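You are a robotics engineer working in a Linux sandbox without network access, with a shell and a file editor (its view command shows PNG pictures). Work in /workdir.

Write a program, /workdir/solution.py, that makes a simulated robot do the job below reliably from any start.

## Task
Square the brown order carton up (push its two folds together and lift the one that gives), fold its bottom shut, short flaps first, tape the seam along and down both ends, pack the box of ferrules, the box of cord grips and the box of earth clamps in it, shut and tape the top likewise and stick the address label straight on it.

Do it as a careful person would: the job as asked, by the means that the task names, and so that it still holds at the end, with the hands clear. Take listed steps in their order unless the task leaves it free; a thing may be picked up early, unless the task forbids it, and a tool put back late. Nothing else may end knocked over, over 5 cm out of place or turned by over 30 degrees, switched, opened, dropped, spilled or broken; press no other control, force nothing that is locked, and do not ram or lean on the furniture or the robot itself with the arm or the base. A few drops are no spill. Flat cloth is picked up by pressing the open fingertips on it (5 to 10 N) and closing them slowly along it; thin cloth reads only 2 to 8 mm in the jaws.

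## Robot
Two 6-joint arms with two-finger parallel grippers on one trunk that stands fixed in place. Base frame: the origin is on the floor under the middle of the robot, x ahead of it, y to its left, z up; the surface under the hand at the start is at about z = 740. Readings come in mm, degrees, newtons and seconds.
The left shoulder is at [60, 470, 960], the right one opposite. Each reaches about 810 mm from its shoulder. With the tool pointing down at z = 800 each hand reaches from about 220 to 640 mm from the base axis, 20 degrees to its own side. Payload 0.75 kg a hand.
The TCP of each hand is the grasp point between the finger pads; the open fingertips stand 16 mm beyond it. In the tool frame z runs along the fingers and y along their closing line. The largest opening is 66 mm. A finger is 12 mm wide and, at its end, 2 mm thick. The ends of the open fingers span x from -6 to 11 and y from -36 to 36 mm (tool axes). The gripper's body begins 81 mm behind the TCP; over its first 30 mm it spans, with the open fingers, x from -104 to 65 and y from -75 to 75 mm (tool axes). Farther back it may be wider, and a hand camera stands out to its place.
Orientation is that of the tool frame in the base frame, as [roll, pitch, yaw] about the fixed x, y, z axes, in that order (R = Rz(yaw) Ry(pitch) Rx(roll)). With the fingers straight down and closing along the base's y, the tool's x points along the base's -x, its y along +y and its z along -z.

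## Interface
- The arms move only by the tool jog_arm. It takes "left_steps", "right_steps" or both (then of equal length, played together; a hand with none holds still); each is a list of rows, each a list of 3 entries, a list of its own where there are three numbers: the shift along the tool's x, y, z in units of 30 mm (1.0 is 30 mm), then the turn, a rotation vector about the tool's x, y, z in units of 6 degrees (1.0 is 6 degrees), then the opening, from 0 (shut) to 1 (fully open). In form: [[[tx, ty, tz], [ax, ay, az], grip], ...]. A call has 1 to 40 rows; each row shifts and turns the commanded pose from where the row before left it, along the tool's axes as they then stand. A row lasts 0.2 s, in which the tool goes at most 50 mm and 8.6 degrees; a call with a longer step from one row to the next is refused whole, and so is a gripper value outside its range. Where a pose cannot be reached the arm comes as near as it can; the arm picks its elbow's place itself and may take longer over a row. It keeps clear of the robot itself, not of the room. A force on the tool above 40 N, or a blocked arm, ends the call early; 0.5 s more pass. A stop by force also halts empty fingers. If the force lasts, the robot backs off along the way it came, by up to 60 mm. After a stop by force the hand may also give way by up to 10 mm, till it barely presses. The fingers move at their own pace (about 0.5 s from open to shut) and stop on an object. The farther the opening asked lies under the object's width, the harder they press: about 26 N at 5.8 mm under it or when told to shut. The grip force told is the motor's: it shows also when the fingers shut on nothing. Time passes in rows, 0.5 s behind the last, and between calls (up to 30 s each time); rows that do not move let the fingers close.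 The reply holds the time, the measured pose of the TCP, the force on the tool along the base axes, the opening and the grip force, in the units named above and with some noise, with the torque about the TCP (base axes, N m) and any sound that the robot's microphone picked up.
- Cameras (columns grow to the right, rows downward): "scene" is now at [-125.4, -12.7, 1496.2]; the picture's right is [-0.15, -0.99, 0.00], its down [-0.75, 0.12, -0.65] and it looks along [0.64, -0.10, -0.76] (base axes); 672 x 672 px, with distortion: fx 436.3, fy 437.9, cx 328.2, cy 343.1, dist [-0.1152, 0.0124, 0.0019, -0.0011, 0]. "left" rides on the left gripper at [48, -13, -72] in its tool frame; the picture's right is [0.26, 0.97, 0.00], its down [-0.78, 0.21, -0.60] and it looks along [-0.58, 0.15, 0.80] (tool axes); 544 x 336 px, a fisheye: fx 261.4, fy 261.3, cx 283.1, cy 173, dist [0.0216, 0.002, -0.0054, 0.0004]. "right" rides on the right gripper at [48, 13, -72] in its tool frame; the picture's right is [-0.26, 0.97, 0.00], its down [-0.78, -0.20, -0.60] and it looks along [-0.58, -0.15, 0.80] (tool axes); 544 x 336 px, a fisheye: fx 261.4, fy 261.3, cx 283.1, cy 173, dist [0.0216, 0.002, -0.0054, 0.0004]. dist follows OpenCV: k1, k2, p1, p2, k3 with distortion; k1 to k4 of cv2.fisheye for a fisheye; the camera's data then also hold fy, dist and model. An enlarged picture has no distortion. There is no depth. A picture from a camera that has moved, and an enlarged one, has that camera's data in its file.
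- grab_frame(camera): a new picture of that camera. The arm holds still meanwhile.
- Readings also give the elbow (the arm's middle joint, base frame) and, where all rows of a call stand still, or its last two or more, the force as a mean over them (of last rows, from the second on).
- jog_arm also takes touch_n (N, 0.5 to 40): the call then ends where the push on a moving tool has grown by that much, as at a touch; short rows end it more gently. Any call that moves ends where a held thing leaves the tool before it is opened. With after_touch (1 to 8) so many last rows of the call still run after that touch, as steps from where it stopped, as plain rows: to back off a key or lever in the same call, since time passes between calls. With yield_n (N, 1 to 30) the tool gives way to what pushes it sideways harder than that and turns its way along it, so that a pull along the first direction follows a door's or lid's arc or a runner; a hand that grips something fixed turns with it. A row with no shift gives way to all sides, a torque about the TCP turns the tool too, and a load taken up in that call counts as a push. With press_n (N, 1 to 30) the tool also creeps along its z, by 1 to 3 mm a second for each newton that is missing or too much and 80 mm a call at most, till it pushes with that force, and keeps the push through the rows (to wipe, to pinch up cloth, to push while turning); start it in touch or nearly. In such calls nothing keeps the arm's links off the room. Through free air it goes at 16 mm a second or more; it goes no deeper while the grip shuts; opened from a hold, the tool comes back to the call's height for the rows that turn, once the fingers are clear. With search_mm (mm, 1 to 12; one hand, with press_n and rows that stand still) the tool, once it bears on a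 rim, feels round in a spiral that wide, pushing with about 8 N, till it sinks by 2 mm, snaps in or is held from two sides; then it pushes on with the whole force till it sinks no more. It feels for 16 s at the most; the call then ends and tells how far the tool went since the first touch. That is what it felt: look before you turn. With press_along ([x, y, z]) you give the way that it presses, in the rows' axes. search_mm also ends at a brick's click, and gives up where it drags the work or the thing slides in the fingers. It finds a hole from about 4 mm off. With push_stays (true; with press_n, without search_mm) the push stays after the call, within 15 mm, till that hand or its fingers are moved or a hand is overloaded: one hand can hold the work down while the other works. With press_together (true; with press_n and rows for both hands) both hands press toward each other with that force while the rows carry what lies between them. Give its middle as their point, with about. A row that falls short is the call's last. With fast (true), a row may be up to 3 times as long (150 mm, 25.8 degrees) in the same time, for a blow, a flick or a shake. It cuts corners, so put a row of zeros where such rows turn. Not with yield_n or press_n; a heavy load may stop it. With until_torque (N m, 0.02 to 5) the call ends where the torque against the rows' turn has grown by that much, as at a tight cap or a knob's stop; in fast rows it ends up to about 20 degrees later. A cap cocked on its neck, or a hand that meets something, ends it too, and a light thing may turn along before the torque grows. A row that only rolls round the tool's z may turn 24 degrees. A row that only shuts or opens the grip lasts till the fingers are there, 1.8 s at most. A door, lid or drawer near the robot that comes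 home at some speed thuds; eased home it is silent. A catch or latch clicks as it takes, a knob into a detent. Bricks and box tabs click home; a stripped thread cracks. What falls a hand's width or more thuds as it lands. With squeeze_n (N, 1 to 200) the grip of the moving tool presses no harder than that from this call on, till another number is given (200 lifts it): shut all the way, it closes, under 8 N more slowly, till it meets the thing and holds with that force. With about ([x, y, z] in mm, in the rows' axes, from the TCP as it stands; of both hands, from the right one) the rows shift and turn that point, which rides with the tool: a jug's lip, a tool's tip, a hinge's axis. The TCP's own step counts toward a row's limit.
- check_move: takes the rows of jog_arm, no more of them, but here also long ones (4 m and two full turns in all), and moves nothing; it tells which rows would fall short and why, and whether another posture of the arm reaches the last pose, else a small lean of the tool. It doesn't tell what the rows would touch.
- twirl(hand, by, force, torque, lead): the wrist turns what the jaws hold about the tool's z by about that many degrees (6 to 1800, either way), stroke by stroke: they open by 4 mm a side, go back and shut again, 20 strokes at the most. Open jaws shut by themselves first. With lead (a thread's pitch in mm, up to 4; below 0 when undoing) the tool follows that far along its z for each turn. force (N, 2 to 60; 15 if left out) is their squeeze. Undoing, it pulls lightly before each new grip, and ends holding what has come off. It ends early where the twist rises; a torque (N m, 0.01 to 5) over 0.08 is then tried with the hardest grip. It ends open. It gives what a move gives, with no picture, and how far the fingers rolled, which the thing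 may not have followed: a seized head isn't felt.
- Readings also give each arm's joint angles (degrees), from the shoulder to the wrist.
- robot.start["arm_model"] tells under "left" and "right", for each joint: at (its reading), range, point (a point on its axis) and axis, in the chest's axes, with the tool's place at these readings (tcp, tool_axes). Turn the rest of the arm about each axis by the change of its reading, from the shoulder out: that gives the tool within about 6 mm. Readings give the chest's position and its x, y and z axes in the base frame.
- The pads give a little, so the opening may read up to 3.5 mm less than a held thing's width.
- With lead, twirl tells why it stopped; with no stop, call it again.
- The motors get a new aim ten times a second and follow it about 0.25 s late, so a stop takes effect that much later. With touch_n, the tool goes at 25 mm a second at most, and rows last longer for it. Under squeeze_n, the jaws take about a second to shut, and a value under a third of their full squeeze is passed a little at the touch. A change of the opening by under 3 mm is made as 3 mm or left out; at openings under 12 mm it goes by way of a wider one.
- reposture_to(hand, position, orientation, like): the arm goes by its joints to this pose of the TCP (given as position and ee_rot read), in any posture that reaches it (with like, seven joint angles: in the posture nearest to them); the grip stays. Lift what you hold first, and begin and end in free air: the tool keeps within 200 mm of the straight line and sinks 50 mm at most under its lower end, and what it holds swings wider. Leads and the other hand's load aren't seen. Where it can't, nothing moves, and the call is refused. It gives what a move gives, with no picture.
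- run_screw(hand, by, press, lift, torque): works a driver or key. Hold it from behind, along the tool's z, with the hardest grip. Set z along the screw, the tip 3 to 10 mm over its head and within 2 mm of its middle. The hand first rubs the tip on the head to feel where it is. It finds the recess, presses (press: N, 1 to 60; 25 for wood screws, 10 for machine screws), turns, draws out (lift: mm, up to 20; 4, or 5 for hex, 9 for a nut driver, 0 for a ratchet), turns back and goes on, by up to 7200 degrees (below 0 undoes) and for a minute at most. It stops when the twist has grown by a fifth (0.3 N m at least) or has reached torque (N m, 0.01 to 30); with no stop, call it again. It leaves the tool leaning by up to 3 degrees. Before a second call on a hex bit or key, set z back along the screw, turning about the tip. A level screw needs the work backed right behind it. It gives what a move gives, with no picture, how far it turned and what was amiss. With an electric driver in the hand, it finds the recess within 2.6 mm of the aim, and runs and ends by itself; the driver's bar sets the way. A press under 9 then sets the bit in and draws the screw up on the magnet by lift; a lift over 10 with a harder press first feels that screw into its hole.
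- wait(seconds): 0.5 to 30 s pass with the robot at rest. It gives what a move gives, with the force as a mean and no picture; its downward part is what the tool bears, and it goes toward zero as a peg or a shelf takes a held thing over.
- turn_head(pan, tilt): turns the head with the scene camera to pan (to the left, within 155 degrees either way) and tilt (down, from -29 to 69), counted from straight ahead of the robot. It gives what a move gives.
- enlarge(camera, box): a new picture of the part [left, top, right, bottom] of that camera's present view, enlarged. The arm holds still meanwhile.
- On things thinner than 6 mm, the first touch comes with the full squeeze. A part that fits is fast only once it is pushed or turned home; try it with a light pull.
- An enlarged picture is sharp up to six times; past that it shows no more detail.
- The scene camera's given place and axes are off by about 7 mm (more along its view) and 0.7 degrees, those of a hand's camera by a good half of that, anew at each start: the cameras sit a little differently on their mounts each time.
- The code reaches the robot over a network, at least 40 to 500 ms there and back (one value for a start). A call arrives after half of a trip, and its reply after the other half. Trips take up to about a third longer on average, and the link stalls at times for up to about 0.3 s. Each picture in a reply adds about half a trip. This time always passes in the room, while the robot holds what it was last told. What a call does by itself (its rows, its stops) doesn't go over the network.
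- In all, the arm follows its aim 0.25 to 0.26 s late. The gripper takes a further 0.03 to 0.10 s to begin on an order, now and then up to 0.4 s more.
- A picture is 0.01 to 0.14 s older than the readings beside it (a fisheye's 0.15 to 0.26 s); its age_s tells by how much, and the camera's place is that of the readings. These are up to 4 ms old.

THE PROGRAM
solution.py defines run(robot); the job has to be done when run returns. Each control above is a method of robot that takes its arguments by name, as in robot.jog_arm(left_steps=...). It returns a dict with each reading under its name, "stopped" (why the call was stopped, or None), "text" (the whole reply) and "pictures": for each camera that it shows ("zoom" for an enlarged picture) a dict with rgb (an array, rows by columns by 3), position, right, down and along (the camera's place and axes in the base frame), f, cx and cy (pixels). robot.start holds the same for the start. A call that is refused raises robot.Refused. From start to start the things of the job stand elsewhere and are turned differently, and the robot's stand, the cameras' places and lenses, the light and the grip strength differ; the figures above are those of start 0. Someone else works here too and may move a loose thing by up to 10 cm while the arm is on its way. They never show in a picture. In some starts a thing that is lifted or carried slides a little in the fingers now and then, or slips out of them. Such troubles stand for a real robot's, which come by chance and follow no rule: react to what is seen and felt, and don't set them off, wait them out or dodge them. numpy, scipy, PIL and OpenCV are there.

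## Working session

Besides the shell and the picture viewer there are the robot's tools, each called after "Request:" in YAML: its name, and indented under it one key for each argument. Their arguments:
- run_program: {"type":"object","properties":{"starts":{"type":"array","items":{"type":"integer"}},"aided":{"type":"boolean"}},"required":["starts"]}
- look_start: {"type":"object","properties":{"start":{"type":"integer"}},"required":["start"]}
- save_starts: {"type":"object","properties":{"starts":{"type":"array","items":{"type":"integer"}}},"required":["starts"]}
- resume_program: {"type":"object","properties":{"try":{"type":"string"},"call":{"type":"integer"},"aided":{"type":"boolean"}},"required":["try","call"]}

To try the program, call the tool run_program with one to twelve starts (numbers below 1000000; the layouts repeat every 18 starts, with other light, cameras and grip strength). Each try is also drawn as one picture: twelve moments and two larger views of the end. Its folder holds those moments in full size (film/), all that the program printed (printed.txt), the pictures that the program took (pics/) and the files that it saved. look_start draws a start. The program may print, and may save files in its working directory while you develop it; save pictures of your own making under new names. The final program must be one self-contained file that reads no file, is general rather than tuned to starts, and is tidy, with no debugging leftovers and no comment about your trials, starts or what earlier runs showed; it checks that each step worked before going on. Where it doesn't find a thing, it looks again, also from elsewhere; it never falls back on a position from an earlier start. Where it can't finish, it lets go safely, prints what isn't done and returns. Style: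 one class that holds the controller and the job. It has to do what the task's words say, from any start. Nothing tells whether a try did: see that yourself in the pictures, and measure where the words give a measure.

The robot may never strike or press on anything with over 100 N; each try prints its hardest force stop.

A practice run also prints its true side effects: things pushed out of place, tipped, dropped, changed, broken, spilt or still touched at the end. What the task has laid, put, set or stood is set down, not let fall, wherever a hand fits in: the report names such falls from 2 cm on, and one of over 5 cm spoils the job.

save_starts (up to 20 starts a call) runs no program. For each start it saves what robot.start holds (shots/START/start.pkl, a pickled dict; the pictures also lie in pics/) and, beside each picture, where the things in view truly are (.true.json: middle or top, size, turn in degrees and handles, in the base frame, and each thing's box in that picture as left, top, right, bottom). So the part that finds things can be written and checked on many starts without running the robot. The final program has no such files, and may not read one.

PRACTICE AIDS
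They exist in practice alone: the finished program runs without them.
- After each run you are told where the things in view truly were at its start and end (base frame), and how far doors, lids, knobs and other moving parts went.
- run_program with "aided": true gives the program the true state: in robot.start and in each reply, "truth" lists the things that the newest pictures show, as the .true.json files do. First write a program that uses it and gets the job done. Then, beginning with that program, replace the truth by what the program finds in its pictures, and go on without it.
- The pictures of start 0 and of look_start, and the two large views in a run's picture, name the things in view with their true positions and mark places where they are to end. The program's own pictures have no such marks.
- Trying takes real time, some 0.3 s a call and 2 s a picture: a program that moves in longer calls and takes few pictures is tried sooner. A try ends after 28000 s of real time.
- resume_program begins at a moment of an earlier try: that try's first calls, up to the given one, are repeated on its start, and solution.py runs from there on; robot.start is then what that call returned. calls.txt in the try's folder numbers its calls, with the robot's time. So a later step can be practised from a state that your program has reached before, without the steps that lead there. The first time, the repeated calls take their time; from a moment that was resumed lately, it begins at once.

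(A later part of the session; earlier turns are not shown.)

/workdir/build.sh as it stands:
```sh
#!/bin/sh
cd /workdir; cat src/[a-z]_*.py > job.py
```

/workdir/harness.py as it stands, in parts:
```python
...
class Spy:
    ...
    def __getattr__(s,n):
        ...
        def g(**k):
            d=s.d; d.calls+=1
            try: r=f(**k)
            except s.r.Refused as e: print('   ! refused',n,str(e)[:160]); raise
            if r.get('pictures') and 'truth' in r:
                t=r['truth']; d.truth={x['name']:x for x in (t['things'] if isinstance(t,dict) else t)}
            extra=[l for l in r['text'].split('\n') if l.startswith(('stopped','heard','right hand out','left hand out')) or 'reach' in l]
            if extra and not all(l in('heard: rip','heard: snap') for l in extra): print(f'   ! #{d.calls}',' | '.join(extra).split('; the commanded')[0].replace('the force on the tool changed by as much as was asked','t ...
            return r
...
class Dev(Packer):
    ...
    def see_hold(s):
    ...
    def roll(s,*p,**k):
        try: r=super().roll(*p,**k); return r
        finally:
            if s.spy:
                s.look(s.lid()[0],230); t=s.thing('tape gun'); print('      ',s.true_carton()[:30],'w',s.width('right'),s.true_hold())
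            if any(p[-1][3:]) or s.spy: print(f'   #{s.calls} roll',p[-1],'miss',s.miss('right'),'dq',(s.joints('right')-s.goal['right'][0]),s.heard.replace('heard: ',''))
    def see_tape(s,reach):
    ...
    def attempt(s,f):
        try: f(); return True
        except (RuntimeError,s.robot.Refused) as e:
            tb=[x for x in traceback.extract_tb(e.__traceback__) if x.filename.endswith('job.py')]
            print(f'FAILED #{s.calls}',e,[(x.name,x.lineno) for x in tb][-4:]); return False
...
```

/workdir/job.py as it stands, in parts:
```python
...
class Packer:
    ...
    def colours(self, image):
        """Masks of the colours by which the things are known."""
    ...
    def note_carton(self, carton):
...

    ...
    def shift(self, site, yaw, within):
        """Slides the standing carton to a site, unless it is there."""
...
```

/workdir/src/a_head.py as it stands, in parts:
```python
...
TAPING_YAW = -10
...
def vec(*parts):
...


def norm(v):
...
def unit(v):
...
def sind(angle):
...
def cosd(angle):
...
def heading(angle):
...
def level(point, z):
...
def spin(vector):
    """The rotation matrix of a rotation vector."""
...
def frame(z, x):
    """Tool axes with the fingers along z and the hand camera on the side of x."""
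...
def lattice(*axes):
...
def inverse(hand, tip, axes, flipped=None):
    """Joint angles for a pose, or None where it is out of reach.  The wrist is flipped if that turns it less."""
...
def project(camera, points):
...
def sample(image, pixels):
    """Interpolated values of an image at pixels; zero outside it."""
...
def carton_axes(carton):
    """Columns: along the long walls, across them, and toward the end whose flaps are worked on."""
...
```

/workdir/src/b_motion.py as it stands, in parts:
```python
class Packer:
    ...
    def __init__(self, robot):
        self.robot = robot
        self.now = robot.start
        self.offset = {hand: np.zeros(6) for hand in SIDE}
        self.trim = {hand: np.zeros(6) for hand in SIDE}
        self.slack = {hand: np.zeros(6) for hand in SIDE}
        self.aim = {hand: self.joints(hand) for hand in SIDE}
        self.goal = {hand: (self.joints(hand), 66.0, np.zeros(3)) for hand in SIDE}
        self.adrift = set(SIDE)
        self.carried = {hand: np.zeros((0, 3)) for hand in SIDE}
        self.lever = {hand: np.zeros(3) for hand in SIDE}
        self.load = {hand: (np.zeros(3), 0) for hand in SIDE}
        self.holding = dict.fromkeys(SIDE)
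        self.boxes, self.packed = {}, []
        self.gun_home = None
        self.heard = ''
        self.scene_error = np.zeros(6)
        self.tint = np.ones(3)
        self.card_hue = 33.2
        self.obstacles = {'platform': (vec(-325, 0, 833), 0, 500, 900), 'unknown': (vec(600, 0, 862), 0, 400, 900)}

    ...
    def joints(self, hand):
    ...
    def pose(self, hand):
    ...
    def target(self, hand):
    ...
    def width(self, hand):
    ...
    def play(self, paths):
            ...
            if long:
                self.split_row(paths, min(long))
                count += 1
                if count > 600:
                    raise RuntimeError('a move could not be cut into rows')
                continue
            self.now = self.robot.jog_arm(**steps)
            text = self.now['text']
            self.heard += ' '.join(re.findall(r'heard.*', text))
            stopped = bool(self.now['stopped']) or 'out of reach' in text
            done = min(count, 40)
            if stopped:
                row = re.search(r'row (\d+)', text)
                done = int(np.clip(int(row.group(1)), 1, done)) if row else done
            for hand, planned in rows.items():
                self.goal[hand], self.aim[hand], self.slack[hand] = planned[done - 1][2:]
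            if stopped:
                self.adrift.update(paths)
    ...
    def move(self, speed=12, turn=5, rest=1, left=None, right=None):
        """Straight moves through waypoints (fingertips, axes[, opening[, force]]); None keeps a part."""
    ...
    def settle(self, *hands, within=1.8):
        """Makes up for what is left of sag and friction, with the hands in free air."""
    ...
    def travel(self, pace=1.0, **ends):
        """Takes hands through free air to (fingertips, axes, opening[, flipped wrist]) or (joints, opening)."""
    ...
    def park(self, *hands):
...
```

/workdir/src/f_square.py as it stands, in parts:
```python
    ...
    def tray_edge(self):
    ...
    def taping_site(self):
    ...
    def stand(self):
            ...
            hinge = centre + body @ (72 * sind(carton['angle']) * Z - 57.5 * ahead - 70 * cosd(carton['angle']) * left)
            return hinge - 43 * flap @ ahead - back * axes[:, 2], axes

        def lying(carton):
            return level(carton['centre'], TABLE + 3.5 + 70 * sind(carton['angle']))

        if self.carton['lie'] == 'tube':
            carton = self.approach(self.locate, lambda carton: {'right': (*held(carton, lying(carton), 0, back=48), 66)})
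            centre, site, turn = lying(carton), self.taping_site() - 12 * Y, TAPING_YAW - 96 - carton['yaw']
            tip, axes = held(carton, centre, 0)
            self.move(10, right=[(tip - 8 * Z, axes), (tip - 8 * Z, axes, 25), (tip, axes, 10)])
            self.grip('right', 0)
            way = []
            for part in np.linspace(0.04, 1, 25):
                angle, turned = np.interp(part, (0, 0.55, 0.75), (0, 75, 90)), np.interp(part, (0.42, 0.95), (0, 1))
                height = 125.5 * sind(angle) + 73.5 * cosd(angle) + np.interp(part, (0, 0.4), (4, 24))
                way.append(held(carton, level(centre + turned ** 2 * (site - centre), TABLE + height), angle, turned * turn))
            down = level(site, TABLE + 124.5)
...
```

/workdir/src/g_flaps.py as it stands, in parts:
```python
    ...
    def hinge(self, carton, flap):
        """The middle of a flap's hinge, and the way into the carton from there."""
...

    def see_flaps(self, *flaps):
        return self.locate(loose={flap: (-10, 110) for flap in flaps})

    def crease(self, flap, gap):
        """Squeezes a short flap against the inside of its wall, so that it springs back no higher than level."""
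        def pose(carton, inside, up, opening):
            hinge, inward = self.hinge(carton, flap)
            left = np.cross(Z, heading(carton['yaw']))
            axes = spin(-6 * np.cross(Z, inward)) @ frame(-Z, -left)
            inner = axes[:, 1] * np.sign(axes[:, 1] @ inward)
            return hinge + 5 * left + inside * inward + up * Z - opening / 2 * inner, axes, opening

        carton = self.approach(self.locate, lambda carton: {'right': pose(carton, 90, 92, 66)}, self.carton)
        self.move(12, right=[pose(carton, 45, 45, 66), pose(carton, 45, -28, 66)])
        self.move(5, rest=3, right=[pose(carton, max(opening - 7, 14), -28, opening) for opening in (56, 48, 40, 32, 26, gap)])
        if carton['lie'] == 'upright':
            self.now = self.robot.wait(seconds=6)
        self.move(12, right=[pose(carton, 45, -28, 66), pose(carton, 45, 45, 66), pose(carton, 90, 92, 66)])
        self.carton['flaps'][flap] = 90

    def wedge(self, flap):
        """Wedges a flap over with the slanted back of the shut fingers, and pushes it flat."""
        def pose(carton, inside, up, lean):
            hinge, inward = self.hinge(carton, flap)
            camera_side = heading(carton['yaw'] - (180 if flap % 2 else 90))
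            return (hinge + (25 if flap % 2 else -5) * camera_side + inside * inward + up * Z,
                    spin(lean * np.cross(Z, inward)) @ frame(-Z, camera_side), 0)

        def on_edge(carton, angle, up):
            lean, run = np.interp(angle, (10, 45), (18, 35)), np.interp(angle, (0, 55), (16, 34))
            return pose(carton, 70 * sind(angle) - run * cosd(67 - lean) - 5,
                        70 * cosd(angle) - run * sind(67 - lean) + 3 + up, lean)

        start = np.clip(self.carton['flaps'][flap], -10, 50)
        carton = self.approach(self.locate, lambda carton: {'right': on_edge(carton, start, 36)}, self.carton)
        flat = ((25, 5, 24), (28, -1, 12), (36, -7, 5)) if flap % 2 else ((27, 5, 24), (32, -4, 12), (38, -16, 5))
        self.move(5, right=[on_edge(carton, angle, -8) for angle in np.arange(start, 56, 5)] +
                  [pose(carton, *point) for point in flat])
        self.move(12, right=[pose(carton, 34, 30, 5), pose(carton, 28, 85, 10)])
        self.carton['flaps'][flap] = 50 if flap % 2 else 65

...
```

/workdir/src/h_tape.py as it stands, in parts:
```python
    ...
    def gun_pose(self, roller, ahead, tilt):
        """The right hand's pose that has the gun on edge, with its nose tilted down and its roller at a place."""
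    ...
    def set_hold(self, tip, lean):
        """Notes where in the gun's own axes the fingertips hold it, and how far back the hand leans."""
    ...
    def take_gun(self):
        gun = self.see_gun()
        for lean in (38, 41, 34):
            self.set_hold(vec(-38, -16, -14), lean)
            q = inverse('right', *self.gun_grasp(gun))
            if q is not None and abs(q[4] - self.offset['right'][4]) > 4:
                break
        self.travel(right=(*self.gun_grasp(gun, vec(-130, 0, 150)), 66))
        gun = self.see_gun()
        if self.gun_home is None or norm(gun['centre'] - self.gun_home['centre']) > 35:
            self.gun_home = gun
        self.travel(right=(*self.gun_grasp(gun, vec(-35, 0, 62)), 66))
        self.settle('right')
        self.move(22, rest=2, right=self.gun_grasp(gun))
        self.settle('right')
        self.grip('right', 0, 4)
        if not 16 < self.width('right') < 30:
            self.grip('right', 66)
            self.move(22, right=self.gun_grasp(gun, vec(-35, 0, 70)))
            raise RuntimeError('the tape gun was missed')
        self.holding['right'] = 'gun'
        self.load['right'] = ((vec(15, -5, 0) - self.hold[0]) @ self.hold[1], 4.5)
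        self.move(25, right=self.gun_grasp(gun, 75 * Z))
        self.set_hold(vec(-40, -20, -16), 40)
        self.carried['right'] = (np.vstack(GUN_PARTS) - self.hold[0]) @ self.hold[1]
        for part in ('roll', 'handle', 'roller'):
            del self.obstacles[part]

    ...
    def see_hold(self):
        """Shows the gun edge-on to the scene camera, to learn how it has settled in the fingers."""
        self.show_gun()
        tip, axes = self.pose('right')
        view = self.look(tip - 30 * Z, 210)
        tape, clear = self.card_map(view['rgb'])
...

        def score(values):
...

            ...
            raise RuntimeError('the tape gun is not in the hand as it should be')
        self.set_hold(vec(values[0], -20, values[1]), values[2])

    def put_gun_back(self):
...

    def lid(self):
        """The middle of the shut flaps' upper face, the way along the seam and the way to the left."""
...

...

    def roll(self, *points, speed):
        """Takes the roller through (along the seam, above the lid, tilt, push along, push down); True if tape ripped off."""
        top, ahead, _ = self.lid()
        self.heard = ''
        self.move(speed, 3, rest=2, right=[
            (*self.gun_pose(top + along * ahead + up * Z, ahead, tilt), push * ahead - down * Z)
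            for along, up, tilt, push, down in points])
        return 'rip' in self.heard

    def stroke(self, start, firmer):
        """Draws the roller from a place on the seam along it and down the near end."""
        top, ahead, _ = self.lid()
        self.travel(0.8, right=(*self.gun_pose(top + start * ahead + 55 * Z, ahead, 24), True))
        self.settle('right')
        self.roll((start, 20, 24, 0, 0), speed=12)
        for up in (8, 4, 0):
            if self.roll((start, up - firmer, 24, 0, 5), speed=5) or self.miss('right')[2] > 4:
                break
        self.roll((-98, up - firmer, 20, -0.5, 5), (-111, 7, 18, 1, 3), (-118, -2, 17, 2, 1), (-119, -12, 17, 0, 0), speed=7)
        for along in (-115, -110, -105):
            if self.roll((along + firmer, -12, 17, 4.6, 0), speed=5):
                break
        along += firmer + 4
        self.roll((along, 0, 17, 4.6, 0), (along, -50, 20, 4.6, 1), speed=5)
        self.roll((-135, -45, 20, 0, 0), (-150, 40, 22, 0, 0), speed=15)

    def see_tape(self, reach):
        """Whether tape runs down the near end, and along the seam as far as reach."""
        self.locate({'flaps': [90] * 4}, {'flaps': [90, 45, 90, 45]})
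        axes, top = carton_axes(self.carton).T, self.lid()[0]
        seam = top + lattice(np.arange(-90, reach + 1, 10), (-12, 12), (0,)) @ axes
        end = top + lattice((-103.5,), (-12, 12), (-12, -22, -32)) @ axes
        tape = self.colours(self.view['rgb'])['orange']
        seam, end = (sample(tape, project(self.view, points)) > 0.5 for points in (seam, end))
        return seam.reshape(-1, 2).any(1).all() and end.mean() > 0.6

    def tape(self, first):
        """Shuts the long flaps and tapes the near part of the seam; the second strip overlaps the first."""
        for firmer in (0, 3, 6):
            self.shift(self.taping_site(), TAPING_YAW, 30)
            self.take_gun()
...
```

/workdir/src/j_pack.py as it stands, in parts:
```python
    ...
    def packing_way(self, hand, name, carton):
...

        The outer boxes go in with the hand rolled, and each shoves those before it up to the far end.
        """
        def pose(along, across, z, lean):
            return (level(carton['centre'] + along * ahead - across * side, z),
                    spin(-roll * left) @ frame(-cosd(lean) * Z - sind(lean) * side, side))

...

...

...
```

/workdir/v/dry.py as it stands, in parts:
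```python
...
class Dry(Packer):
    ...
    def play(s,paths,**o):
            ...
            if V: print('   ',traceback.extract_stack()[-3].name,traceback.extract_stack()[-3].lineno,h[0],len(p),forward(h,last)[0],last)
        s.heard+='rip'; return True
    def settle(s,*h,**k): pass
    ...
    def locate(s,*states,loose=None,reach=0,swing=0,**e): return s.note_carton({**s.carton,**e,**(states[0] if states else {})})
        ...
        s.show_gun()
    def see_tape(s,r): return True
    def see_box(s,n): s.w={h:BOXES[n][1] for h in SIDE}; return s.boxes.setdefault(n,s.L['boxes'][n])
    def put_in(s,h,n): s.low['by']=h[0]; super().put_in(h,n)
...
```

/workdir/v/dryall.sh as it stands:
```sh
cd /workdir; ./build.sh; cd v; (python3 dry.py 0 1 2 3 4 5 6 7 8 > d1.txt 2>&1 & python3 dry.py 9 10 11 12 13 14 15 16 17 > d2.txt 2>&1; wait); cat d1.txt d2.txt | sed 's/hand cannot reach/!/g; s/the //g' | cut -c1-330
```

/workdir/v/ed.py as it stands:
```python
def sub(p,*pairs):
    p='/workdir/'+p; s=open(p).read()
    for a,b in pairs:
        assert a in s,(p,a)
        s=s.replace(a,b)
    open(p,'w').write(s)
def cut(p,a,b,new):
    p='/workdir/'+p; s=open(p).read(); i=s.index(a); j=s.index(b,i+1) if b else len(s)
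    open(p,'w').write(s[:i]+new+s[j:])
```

```bash
cd /workdir; cat > /tmp/e.py <<'E'
import sys; sys.path.insert(0,'v')
from ed import *
sub('src/f_square.py',("""            centre, site, turn = lying(carton), self.taping_site() - 12 * Y, TAPING_YAW - 96 - carton['yaw']
""","""            centre, site, turn = lying(carton), self.taping_site(), TAPING_YAW - 95 - carton['yaw']
            site[1] = min(site[1], self.tray_edge() - 124) - 14
"""))
cut('src/g_flaps.py','    def see_flaps','    def crease','''    def see_flap(self, flap, low, high):
        """How far a flap is folded, within the range that the last move on it leaves possible."""
        self.park('right')
        return self.locate(loose={flap: (low, high)})['flaps'][flap]

''')
sub('src/g_flaps.py',
("right=[pose(carton, 45, 45, 66), pose(carton, 45, -28, 66)])","right=[pose(carton, 45, 60, 66), pose(carton, 45, -28, 66)])"),
("""np.interp(angle, (10, 45), (18, 35)), np.interp(angle, (0, 55), (16, 34))""","""np.interp(angle, (7, 35), (18, 35)), np.interp(angle, (0, 60), (16, 36))"""))
cut('src/g_flaps.py',"        flat = ((25, 5, 24)",None,'''        angles = np.linspace(start, 60, 13)
        self.move(5, right=[on_edge(carton, angle, -8) for angle in angles[:5]])
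        if norm(self.miss('right')) > 17:
            self.move(12, right=on_edge(carton, start, 36))
            raise RuntimeError('a flap is jammed')
        flat = ((26, 6, 33), (28, -1, 18), (36, -7, 5)) if flap % 2 else ((28, 6, 33), (32, -4, 18), (38, -16, 5))
        self.move(5, right=[on_edge(carton, angle, -8) for angle in angles[5:]] + [pose(carton, *point) for point in flat])
        self.move(12, right=[pose(carton, 34, 30, 5), pose(carton, 28, 85, 10)])
        self.carton['flaps'][flap] = 47

    def fold_over(self, flap):
        for _ in range(3):
            if self.carton['flaps'][flap] < 33:
                self.wedge(flap)
                self.see_flap(flap, -10, 65 if flap else 52)
        if self.carton['flaps'][flap] < 33:
            raise RuntimeError('a flap does not fold')

    def lid(self):
        """The middle of the shut flaps' upper face, the way along the seam and the way to the left."""
        ahead = heading(self.carton['yaw'])
        return level(self.carton['centre'], self.hinge(self.carton, 1)[0][2] + 0.5), ahead, np.cross(Z, ahead)

    def hold_flaps(self, along, aside, force):
        """Lays the shut left fingers on the long flaps, and so shuts them and holds the carton down."""
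        top, ahead, left = self.lid()
        spot = top + along * ahead + aside * left
        over = spot + min(0, aside) * 1.7 * left
        for angle in (104, 108, 112, 117, 123):
            axes = frame(-sind(66) * heading(self.carton['yaw'] + angle) - cosd(66) * Z, Z)
            q = inverse('left', over + 72 * Z, axes)
            if q is not None and q[2] > 22:
                break
        self.travel(left=(over + 72 * Z, axes, 0))
        self.move(6, left=[(over + 50 * Z, axes), ((over + spot) / 2 + 22 * Z, axes, 0, -3 * Z)])
        self.move(6, rest=2, left=(spot + 5 * Z, axes, 0, -force * Z))

    def release_flaps(self):
        self.move(15, rest=0, left=(self.target('left')[0] + 65 * Z, None))
        self.park('left')

    def fold_flaps(self):
        """Folds the short flaps in for good, and the long ones as far as they will stay.

        The left hand holds the first long flap flat, so that no short one is in the way of the second.
        """
        if self.locate(loose={1: (-10, 65)} if self.carton['flaps'][1] > 80 else None)['flaps'][1] < 20:
            for flap in (0, 2):
                self.fold_over(flap)
                for count, gap in enumerate((15, 13, 13)):
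                    if self.carton['flaps'][flap] < 87 or count == 0:
                        self.crease(flap, gap)
                        self.see_flap(flap, 45 if flap else 60, 100)
                if self.carton['flaps'][flap] < 78:
                    raise RuntimeError('a short flap stands too high')
        self.fold_over(1)
        self.hold_flaps(0, 30, 8)
        self.carton['flaps'][1] = 90
        self.locate()
        self.fold_over(3)
        self.release_flaps()
        if min(self.locate(loose={1: (20, 65), 3: (20, 65)}, flaps=[90, 47, 90, 47])['flaps'][1::2]) < 33:
            raise RuntimeError('a long flap stands too high')
''')
sub('src/h_tape.py',("self.set_hold(vec(-40, -20, -16), 40)","self.set_hold(vec(-38, -17, -11), 41)"),
("self.set_hold(vec(values[0], -20, values[1]), values[2])","self.set_hold(vec(values[0] + 7, -17, values[1] + 4), values[2] - 1)"))
cut('src/h_tape.py','    def lid(self)',None,'''    def roll(self, *points, speed):
        """Takes the roller through (along the seam, above the lid, tilt, push along, push down)."""
        top, ahead, _ = self.lid()
        self.move(speed, 3, rest=2, right=[
            (*self.gun_pose(top + along * ahead + up * Z, ahead, tilt), push * ahead - down * Z)
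            for along, up, tilt, push, down in points])

    def press_roller(self, along, up, tilt, push, down):
        """Sets the roller on a face with a push, and returns the place (along, up) where it bears that push."""
        place, way = vec(along, up), unit(vec(push, -down))
        for _ in range(3):
            self.roll((*place, tilt, push, down), speed=5)
            miss = way @ (self.miss('right') @ self.lid()[1], self.miss('right')[2])
            place += way * np.clip(miss, -6, 6)
            if abs(miss) < 3:
                break
        return place

    def stroke(self, start, firmer):
        """Draws the roller from a place on the seam along it, and presses the tape down the near end bit by bit."""
        top, ahead, _ = self.lid()
        self.travel(0.8, right=(*self.gun_pose(top + min(start - 40, 0) * ahead + 85 * Z, ahead, 24), True))
        self.roll((start, 45, 24, 0, 0), speed=12)
        self.settle('right')
        self.roll((start, 24, 24, 0, 0), speed=12)
        down, push = 5.3 + firmer, 4.5 + firmer
        up = self.press_roller(start, 15, 24, 0, down)[1]
        self.roll((-99, up, 20, -0.5, down), (-111, up - 4, 18, 1, 3), (-124, up - 12, 17, 0, 0), (-128, up - 26, 17, 0, 0), speed=7)
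        wall = self.press_roller(-118, up - 26, 17, push, 0)[0]
        for depth in (18, 34, 42, 50, 58, 66):
            self.roll((wall - 4, self.last_up, 17, 0, 0), (wall - 4, up - depth, 17, 0, 0), (wall, up - depth, 17, push, 0), speed=7)
        self.roll((wall - 12, up - depth, 17, 0, 0), (-150, 40, 22, 0, 0), speed=12)

    def see_tape(self, reach):
        """Whether tape runs down the near end, and along the seam as far as reach."""
        shut = self.locate(loose={3: (35, 90)})['flaps'][3] > 80
        axes, top = carton_axes(self.carton).T, self.lid()[0]
        seam = top + lattice(np.arange(-90, reach + 1, 5), (-12, 12), (0,)) @ axes
        end = top + lattice((-103.5,), (-12, 12), np.arange(-10, -41, -5)) @ axes
        tape = self.colours(self.view['rgb'])['orange']
        seam, end = (sample(tape, project(self.view, points)) > 0.5 for points in (seam, end))
        return shut and seam.reshape(-1, 2).any(1).all() and end.reshape(2, -1).any(0).all()

    def tape(self, first):
        """Shuts the long flaps and tapes the near part of the seam; the second strip overlaps the first."""
        hold, start, reach = ((40, -11), -50, -60) if first else ((0, 48), 66, 90)
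        if self.locate(loose={1: (35, 90), 3: (35, 90)}) and self.see_tape(reach):
            return
        self.shift(self.taping_site(), TAPING_YAW, 32)
        self.take_gun()
        self.see_hold()
        self.locate()
        self.hold_flaps(*hold, 16)
        if self.locate(loose={3: (35, 90)}, flaps=[90] * 4, reach=15)['flaps'][3] < 80:
            raise RuntimeError('the long flaps are not held shut')
        for firmer in (0, 0.7, 1.4):
            self.stroke(start, firmer)
            self.see_hold()
            if self.see_tape(reach):
                break
        self.release_flaps()
        self.put_gun_back()
        self.park()
        if not self.see_tape(reach):
            raise RuntimeError('the tape does not cover the seam and its end')
''')
sub('src/h_tape.py',("""        for depth in (18, 34, 42, 50, 58, 66):
            self.roll((wall - 4, self.last_up, 17, 0, 0), (wall - 4, up - depth, 17, 0, 0), (wall, up - depth, 17, push, 0), speed=7)
        self.roll((wall - 12, up - depth, 17, 0, 0), (-150, 40, 22, 0, 0), speed=12)
""","""        heights = up - vec(26, 18, 34, 42, 50, 58, 66)
        for last, height in zip(heights, heights[1:]):
            self.roll((wall - 4, last, 17, 0, 0), (wall - 4, height, 17, 0, 0), (wall, height, 17, push, 0), speed=8)
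        self.roll((wall - 12, heights[-1], 17, 0, 0), (-150, 40, 22, 0, 0), speed=12)
"""),
("""        if self.locate(loose={1: (35, 90), 3: (35, 90)}) and self.see_tape(reach):
            return
""","""        if self.see_tape(reach):
            return
"""),
("""        shut = self.locate(loose={3: (35, 90)})['flaps'][3] > 80
""","""        loose = (3,) if self.goal['left'][2].any() else (1, 3)
        shut = min(self.locate(loose=dict.fromkeys(loose, (35, 90)))['flaps'][1::2]) > 80
"""))
sub('src/j_pack.py',("each shoves those before it up to the far end","each shoves those before it up to the near end"),
("level(carton['centre'] + along * ahead - across * side, z)","level(carton['centre'] - along * ahead - across * side, z)"),
("spin(-roll * left) @ frame(-cosd(lean) * Z - sind(lean) * side, side)","spin(roll * left) @ frame(-cosd(lean) * Z - sind(lean) * side, side)"))
sub('src/b_motion.py',("            self.heard += ' '.join(re.findall(r'heard.*', text))\n",""))
sub('src/a_head.py',("        self.heard = ''\n",""))
sub('harness.py',("""            if any(p[-1][3:]) or s.spy: print(f'   #{s.calls} roll',p[-1],'miss',s.miss('right'),'dq',(s.joints('right')-s.goal['right'][0]),s.heard.replace('heard: ',''))""",
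"""            if any(p[-1][3:]) or s.spy: print(f'   #{s.calls} roll',np.array(p[-1]),'miss',s.miss('right'),'dq',(s.joints('right')-s.goal['right'][0]),'w',s.width('right'),re.findall('heard: (.*)',s.now['text']))"""),
("if extra and not all(l in('heard: rip','heard: snap') for l in extra)","if extra and not all(l.startswith('heard') and set(re.findall(r'\\w+',l))<={'heard','rip','snap'} for l in extra)"))
sub('v/dry.py',("s.heard+='rip'; return True","return True"),("    def see_tape(s,r): return True\n","    def see_tape(s,r): s.n=getattr(s,'n',0)+1; return s.n%3!=1\n    def see_flap(s,f,a,b): s.park('right'); s.note_carton(s.carton); return s.carton['flaps'][f]\n"))
E
python3 /tmp/e.py && sh v/dryall.sh | grep -v '^(\|^None'
```

```text
Traceback (most recent call last):
  File "/tmp/e.py", line 169, in <module>
    sub('src/a_head.py',("        self.heard = ''\n",""))
    ~~~^^^^^^^^^^^^^^^^^^^^^^^^^^^^^^^^^^^^^^^^^^^^^^^^^^
  File "/workdir/v/ed.py", line 4, in sub
    assert a in s,(p,a)
           ^^^^^^
AssertionError: ('/workdir/src/a_head.py', "        self.heard = ''\n")
```

```bash
cd /workdir; python3 - <<'E'
s=open('/tmp/e.py').read()
s="import sys; sys.path.insert(0,'v')\nfrom ed import *\n"+s[s.index("sub('src/a_head.py',(\"        self.heard"):].replace("sub('src/a_head.py'","sub('src/b_motion.py'")
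exec(s)
E
sh v/dryall.sh | grep -v '^(\|^None'
```

```text
0 1109s/7 1:l:tray=1 4:r:jump=20 6:r:jump=20 7:l:tray=4 8:by=r 9:by=r 10:by=r 12:r:jump=20,r:plat=-4 13:l:plat=5 14:r:jump=20,r:plat=-4
1 1001s/6 1:l:tray=1 7:l:tray=3 8:by=l 9:by=l 10:by=l 12:r:plat=-4 13:l:plat=5 14:r:plat=-4
2 1030s/6 1:l:tray=1 7:l:tray=3 8:by=l 9:by=l 10:by=l 12:r:plat=-4 13:l:plat=5 14:r:plat=-4
3 994s/7 1:l:tray=1 4:r:jump=25 6:r:jump=25 7:l:tray=3 8:by=l 9:by=l 10:by=l 12:r:jump=25,r:plat=-4 13:l:plat=5 14:r:jump=25,r:plat=-4
4 1114s/7 1:l:tray=-2 7:l:tray=3 8:by=r 9:by=r 10:handover=1,by=r 12:r:plat=-4 13:l:plat=6 14:r:plat=-4
5 1005s/7 1:l:tray=7 7:l:tray=7 8:by=l 9:by=l 10:by=l 12:r:plat=-4 13:l:plat=5 14:r:plat=-4
6 1004s/6 1:l:tray=1 7:l:tray=7 8:handover=1,by=r 9:by=r 10:by=r 12:r:plat=-4 13:l:plat=5 14:r:plat=-4
7 999s/6 1:l:tray=1 4:r:jump=21 6:r:jump=21 7:l:tray=3 8:by=r 9:by=r 10:handover=1,by=r 12:r:jump=21,r:plat=-4 13:l:plat=5 14:r:jump=21,r:plat=-4
8 1013s/6 1:l:tray=7 7:l:tray=6 8:by=l 9:by=l 10:by=l 12:r:plat=-4 13:l:plat=5 14:r:plat=-4
9 1027s/6 1:l:tray=5 7:l:tray=3 8:by=l 9:by=l 10:by=l 12:r:plat=-4 13:l:plat=5 14:r:plat=-4
10 1030s/6 1:l:tray=1 4:r:jump=24 6:r:jump=24 7:l:tray=3 8:by=r 9:by=r 10:handover=1,by=r 12:r:jump=24,r:plat=-4 13:l:plat=5 14:r:jump=24,r:plat=-4 15:l:clot=7,l:plat=2
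11 999s/5 1:l:tray=1 4:r:jump=20 6:r:jump=20 7:l:tray=3 8:by=l 9:by=l 10:by=l 12:r:jump=20,r:plat=-4 13:l:plat=5 14:r:jump=20,r:plat=-4
12 1004s/6 1:l:tray=1 7:l:tray=3 8:by=r 9:by=r 10:handover=1,by=r 12:r:plat=-4 13:l:plat=5 14:r:plat=-4
13 685s/4 1:l:tray=-7,r:roll=-1 4:r:plat=-1 6:r:plat=-1 [7 FAIL carry:1349 right ! [ 370. -361.  995.]] 8:by=r 9:by=r 10:by=r [11 FAIL carry:1344 left ! [ 403. -187.  855.]] [12 FAIL carry:1344 left ! [ 403. -187.  855.]] [13 FAIL swivel:1380 left ! [ 447. -212.  836.]] 13:l:plat=5 15:l:clot=5
14 1014s/6 1:l:tray=3 4:r:jump=23 6:r:jump=23 8:by=l 9:by=l 10:by=l 12:r:jump=23,r:plat=-4 13:l:plat=5 14:r:jump=23,r:plat=-4
15 946s/6 1:l:tray=3 8:by=r [9 FAIL set_box_down:1492 left ! [349.  37. 842.]] 9:handover=1 [10 FAIL set_box_down:1496 left ! [376.  35. 826.]] 10:handover=1 11:l:tray=6 12:r:plat=-4 13:l:tray=6,l:plat=5 14:r:plat=-4 [15 FAIL stick_label:1575 label is out of reach]
16 1110s/7 1:l:tray=1 7:l:tray=3 8:by=r 9:by=r 10:by=r 12:r:plat=-4 13:l:plat=5 14:r:plat=-4
17 1002s/6 1:l:tray=1 7:l:tray=3 8:by=l 9:by=l 10:by=l 12:r:plat=-4 13:l:plat=5 14:r:plat=-4
```

```bash
cd /workdir; python3 - <<'E'
import sys; sys.path.insert(0,'v')
from ed import *
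cut('src/h_tape.py','    def roll(self','    def see_tape','''    def roll(self, *points, speed):
        """Takes the roller through (along the seam, above the lid, push along, push down)."""
        top, ahead, _ = self.lid()
        self.move(speed, 3, rest=2, right=[(*self.gun_pose(top + along * ahead + up * Z, ahead, 23), push * ahead - down * Z)
                                           for along, up, push, down in points])

    def press_roller(self, along, up, push, down):
        """Sets the roller on a face with a push, and returns the place (along, up) where it bears that push."""
        place, way = vec(along, up), unit(vec(push, -down))
        for _ in range(3):
            self.roll((*place, push, down), speed=5)
            miss = way @ (self.miss('right') @ self.lid()[1], self.miss('right')[2])
            place += way * np.clip(miss, -6, 6)
            if abs(miss) < 3:
                break
        return place

    def stroke(self, start, firmer):
        """Draws the roller from a place on the seam along it, and presses the tape down the near end bit by bit."""
        top, ahead, _ = self.lid()
        self.travel(0.8, right=(*self.gun_pose(top + min(start - 40, 0) * ahead + 85 * Z, ahead, 23), True))
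        self.roll((start, 45, 0, 0), speed=12)
        self.settle('right')
        self.roll((start, 24, 0, 0), speed=12)
        down, push = 5.3 + firmer, 4.4 + firmer
        up = self.press_roller(start, 15, 0, down)[1]
        heights = up - vec(26, 18, 34, 42, 50, 58, 65)
        self.roll((-99, up, -0.5, down), (-111, up - 4, 1, 3), (-124, up - 12, 0, 0), (-128, heights[0], 0, 0), speed=7)
        wall = self.press_roller(-118, heights[0], push, 0)[0]
        for last, height in zip(heights, heights[1:]):
            self.roll((wall - 4, last, 0, 0), (wall - 4, height, 0, 0), (wall, height, push, 0), speed=8)
        self.roll((wall - 12, heights[-1], 0, 0), (-150, 40, 0, 0), speed=12)

''')
sub('harness.py',("if any(p[-1][3:]) or","if any(p[-1][2:]) or"))
E
./build.sh; cd v; python3 dry.py 3 4 | cut -c1-300; cd ..; ls ck | head -50 | tr '\n' ' '; cat solution.py; grep -n "==" runs/092_start1/log.txt
```

```text
(-35, 1)
3 992s/6 1:l:tray=1 4:r:jump=25 6:r:jump=25 7:l:tray=3 8:by=l 9:by=l 10:by=l 12:r:jump=25 13:l:plat=5 14:r:jump=25
(-35, 1)
4 1111s/7 1:l:tray=-2 7:l:tray=3 8:by=r 9:by=r 10:handover=1,by=r 13:l:plat=6
119.0_300_471_301.pkl 120.8_301_469_302.pkl 121.4_299_471_301.pkl 121.4_300_470_302.pkl 123.8_300_471_302.pkl 126.6_300_470_302.pkl 128.8_300_469_302.pkl 134.6_300_470_302.pkl 134.8_300_471_301.pkl 136.1_301_470_302.pkl 136.9_300_471_302.pkl 138.1_300_471_302.pkl 139.9_300_470_301.pkl 200.8_299_467_303.pkl 205.0_295_477_302.pkl 206.5_294_476_296.pkl 211.6_310_471_293.pkl 211.9_294_476_307.pkl 219.2_300_463_307.pkl 223.5_290_467_308.pkl 225.7_294_473_307.pkl 227.8_299_463_306.pkl 229.0_291_484_308.pkl 230.7_290_458_312.pkl 230.8_301_475_303.pkl 231.6_295_473_302.pkl 236.5_298_468_303.pkl 242.2_294_477_301.pkl 244.0_294_476_295.pkl 249.0_309_471_293.pkl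 250.8_294_476_307.pkl 257.2_299_463_306.pkl 263.1_289_468_308.pkl 264.2_293_473_305.pkl 265.9_291_484_307.pkl 266.3_298_463_307.pkl 271.1_295_473_300.pkl 275.2_301_475_303.pkl 312.4_293_476_305.pkl 409.0_289_468_308.pkl 417.8_299_464_307.pkl 419.7_298_468_304.pkl 426.4_294_477_298.pkl 709.1_299_461_308.pkl 800.8_301_462_307.pkl 883.8_297_464_308.pkl 929.9_301_463_308.pkl 980.9_301_462_308.pkl import sys; sys.path.insert(0,'/workdir')
from harness import *
def run(robot):
    d=Dev(robot); d.verbose=('crease','put_in','stick_label','swivel','stroke','wedge'); d.go(tries=2)
5:== finding the things done: call 62 t=121
12:== squaring the carton up done: call 95 t=201
16:== standing it bottom up done: call 109 t=236
78:== folding its bottom done: call 180 t=420
```

Request:
resume_program:
  try: "086_start3"
  call: 174
  aided: true

```text
start 3: the simulator could not run this start; take another
```

```bash
cd /workdir; ls runs | tail -5; ls runs/093* 2>/dev/null | head
```

```text
092_start5
092_start7
092_start8
092_start9
093_start3
fit0175.jpg
fit0176.jpg
fit0180.jpg
fit0190.jpg
fit0201.jpg
fit0202.jpg
fit0206.jpg
fit0243.jpg
fit0244.jpg
fit0256.jpg
```

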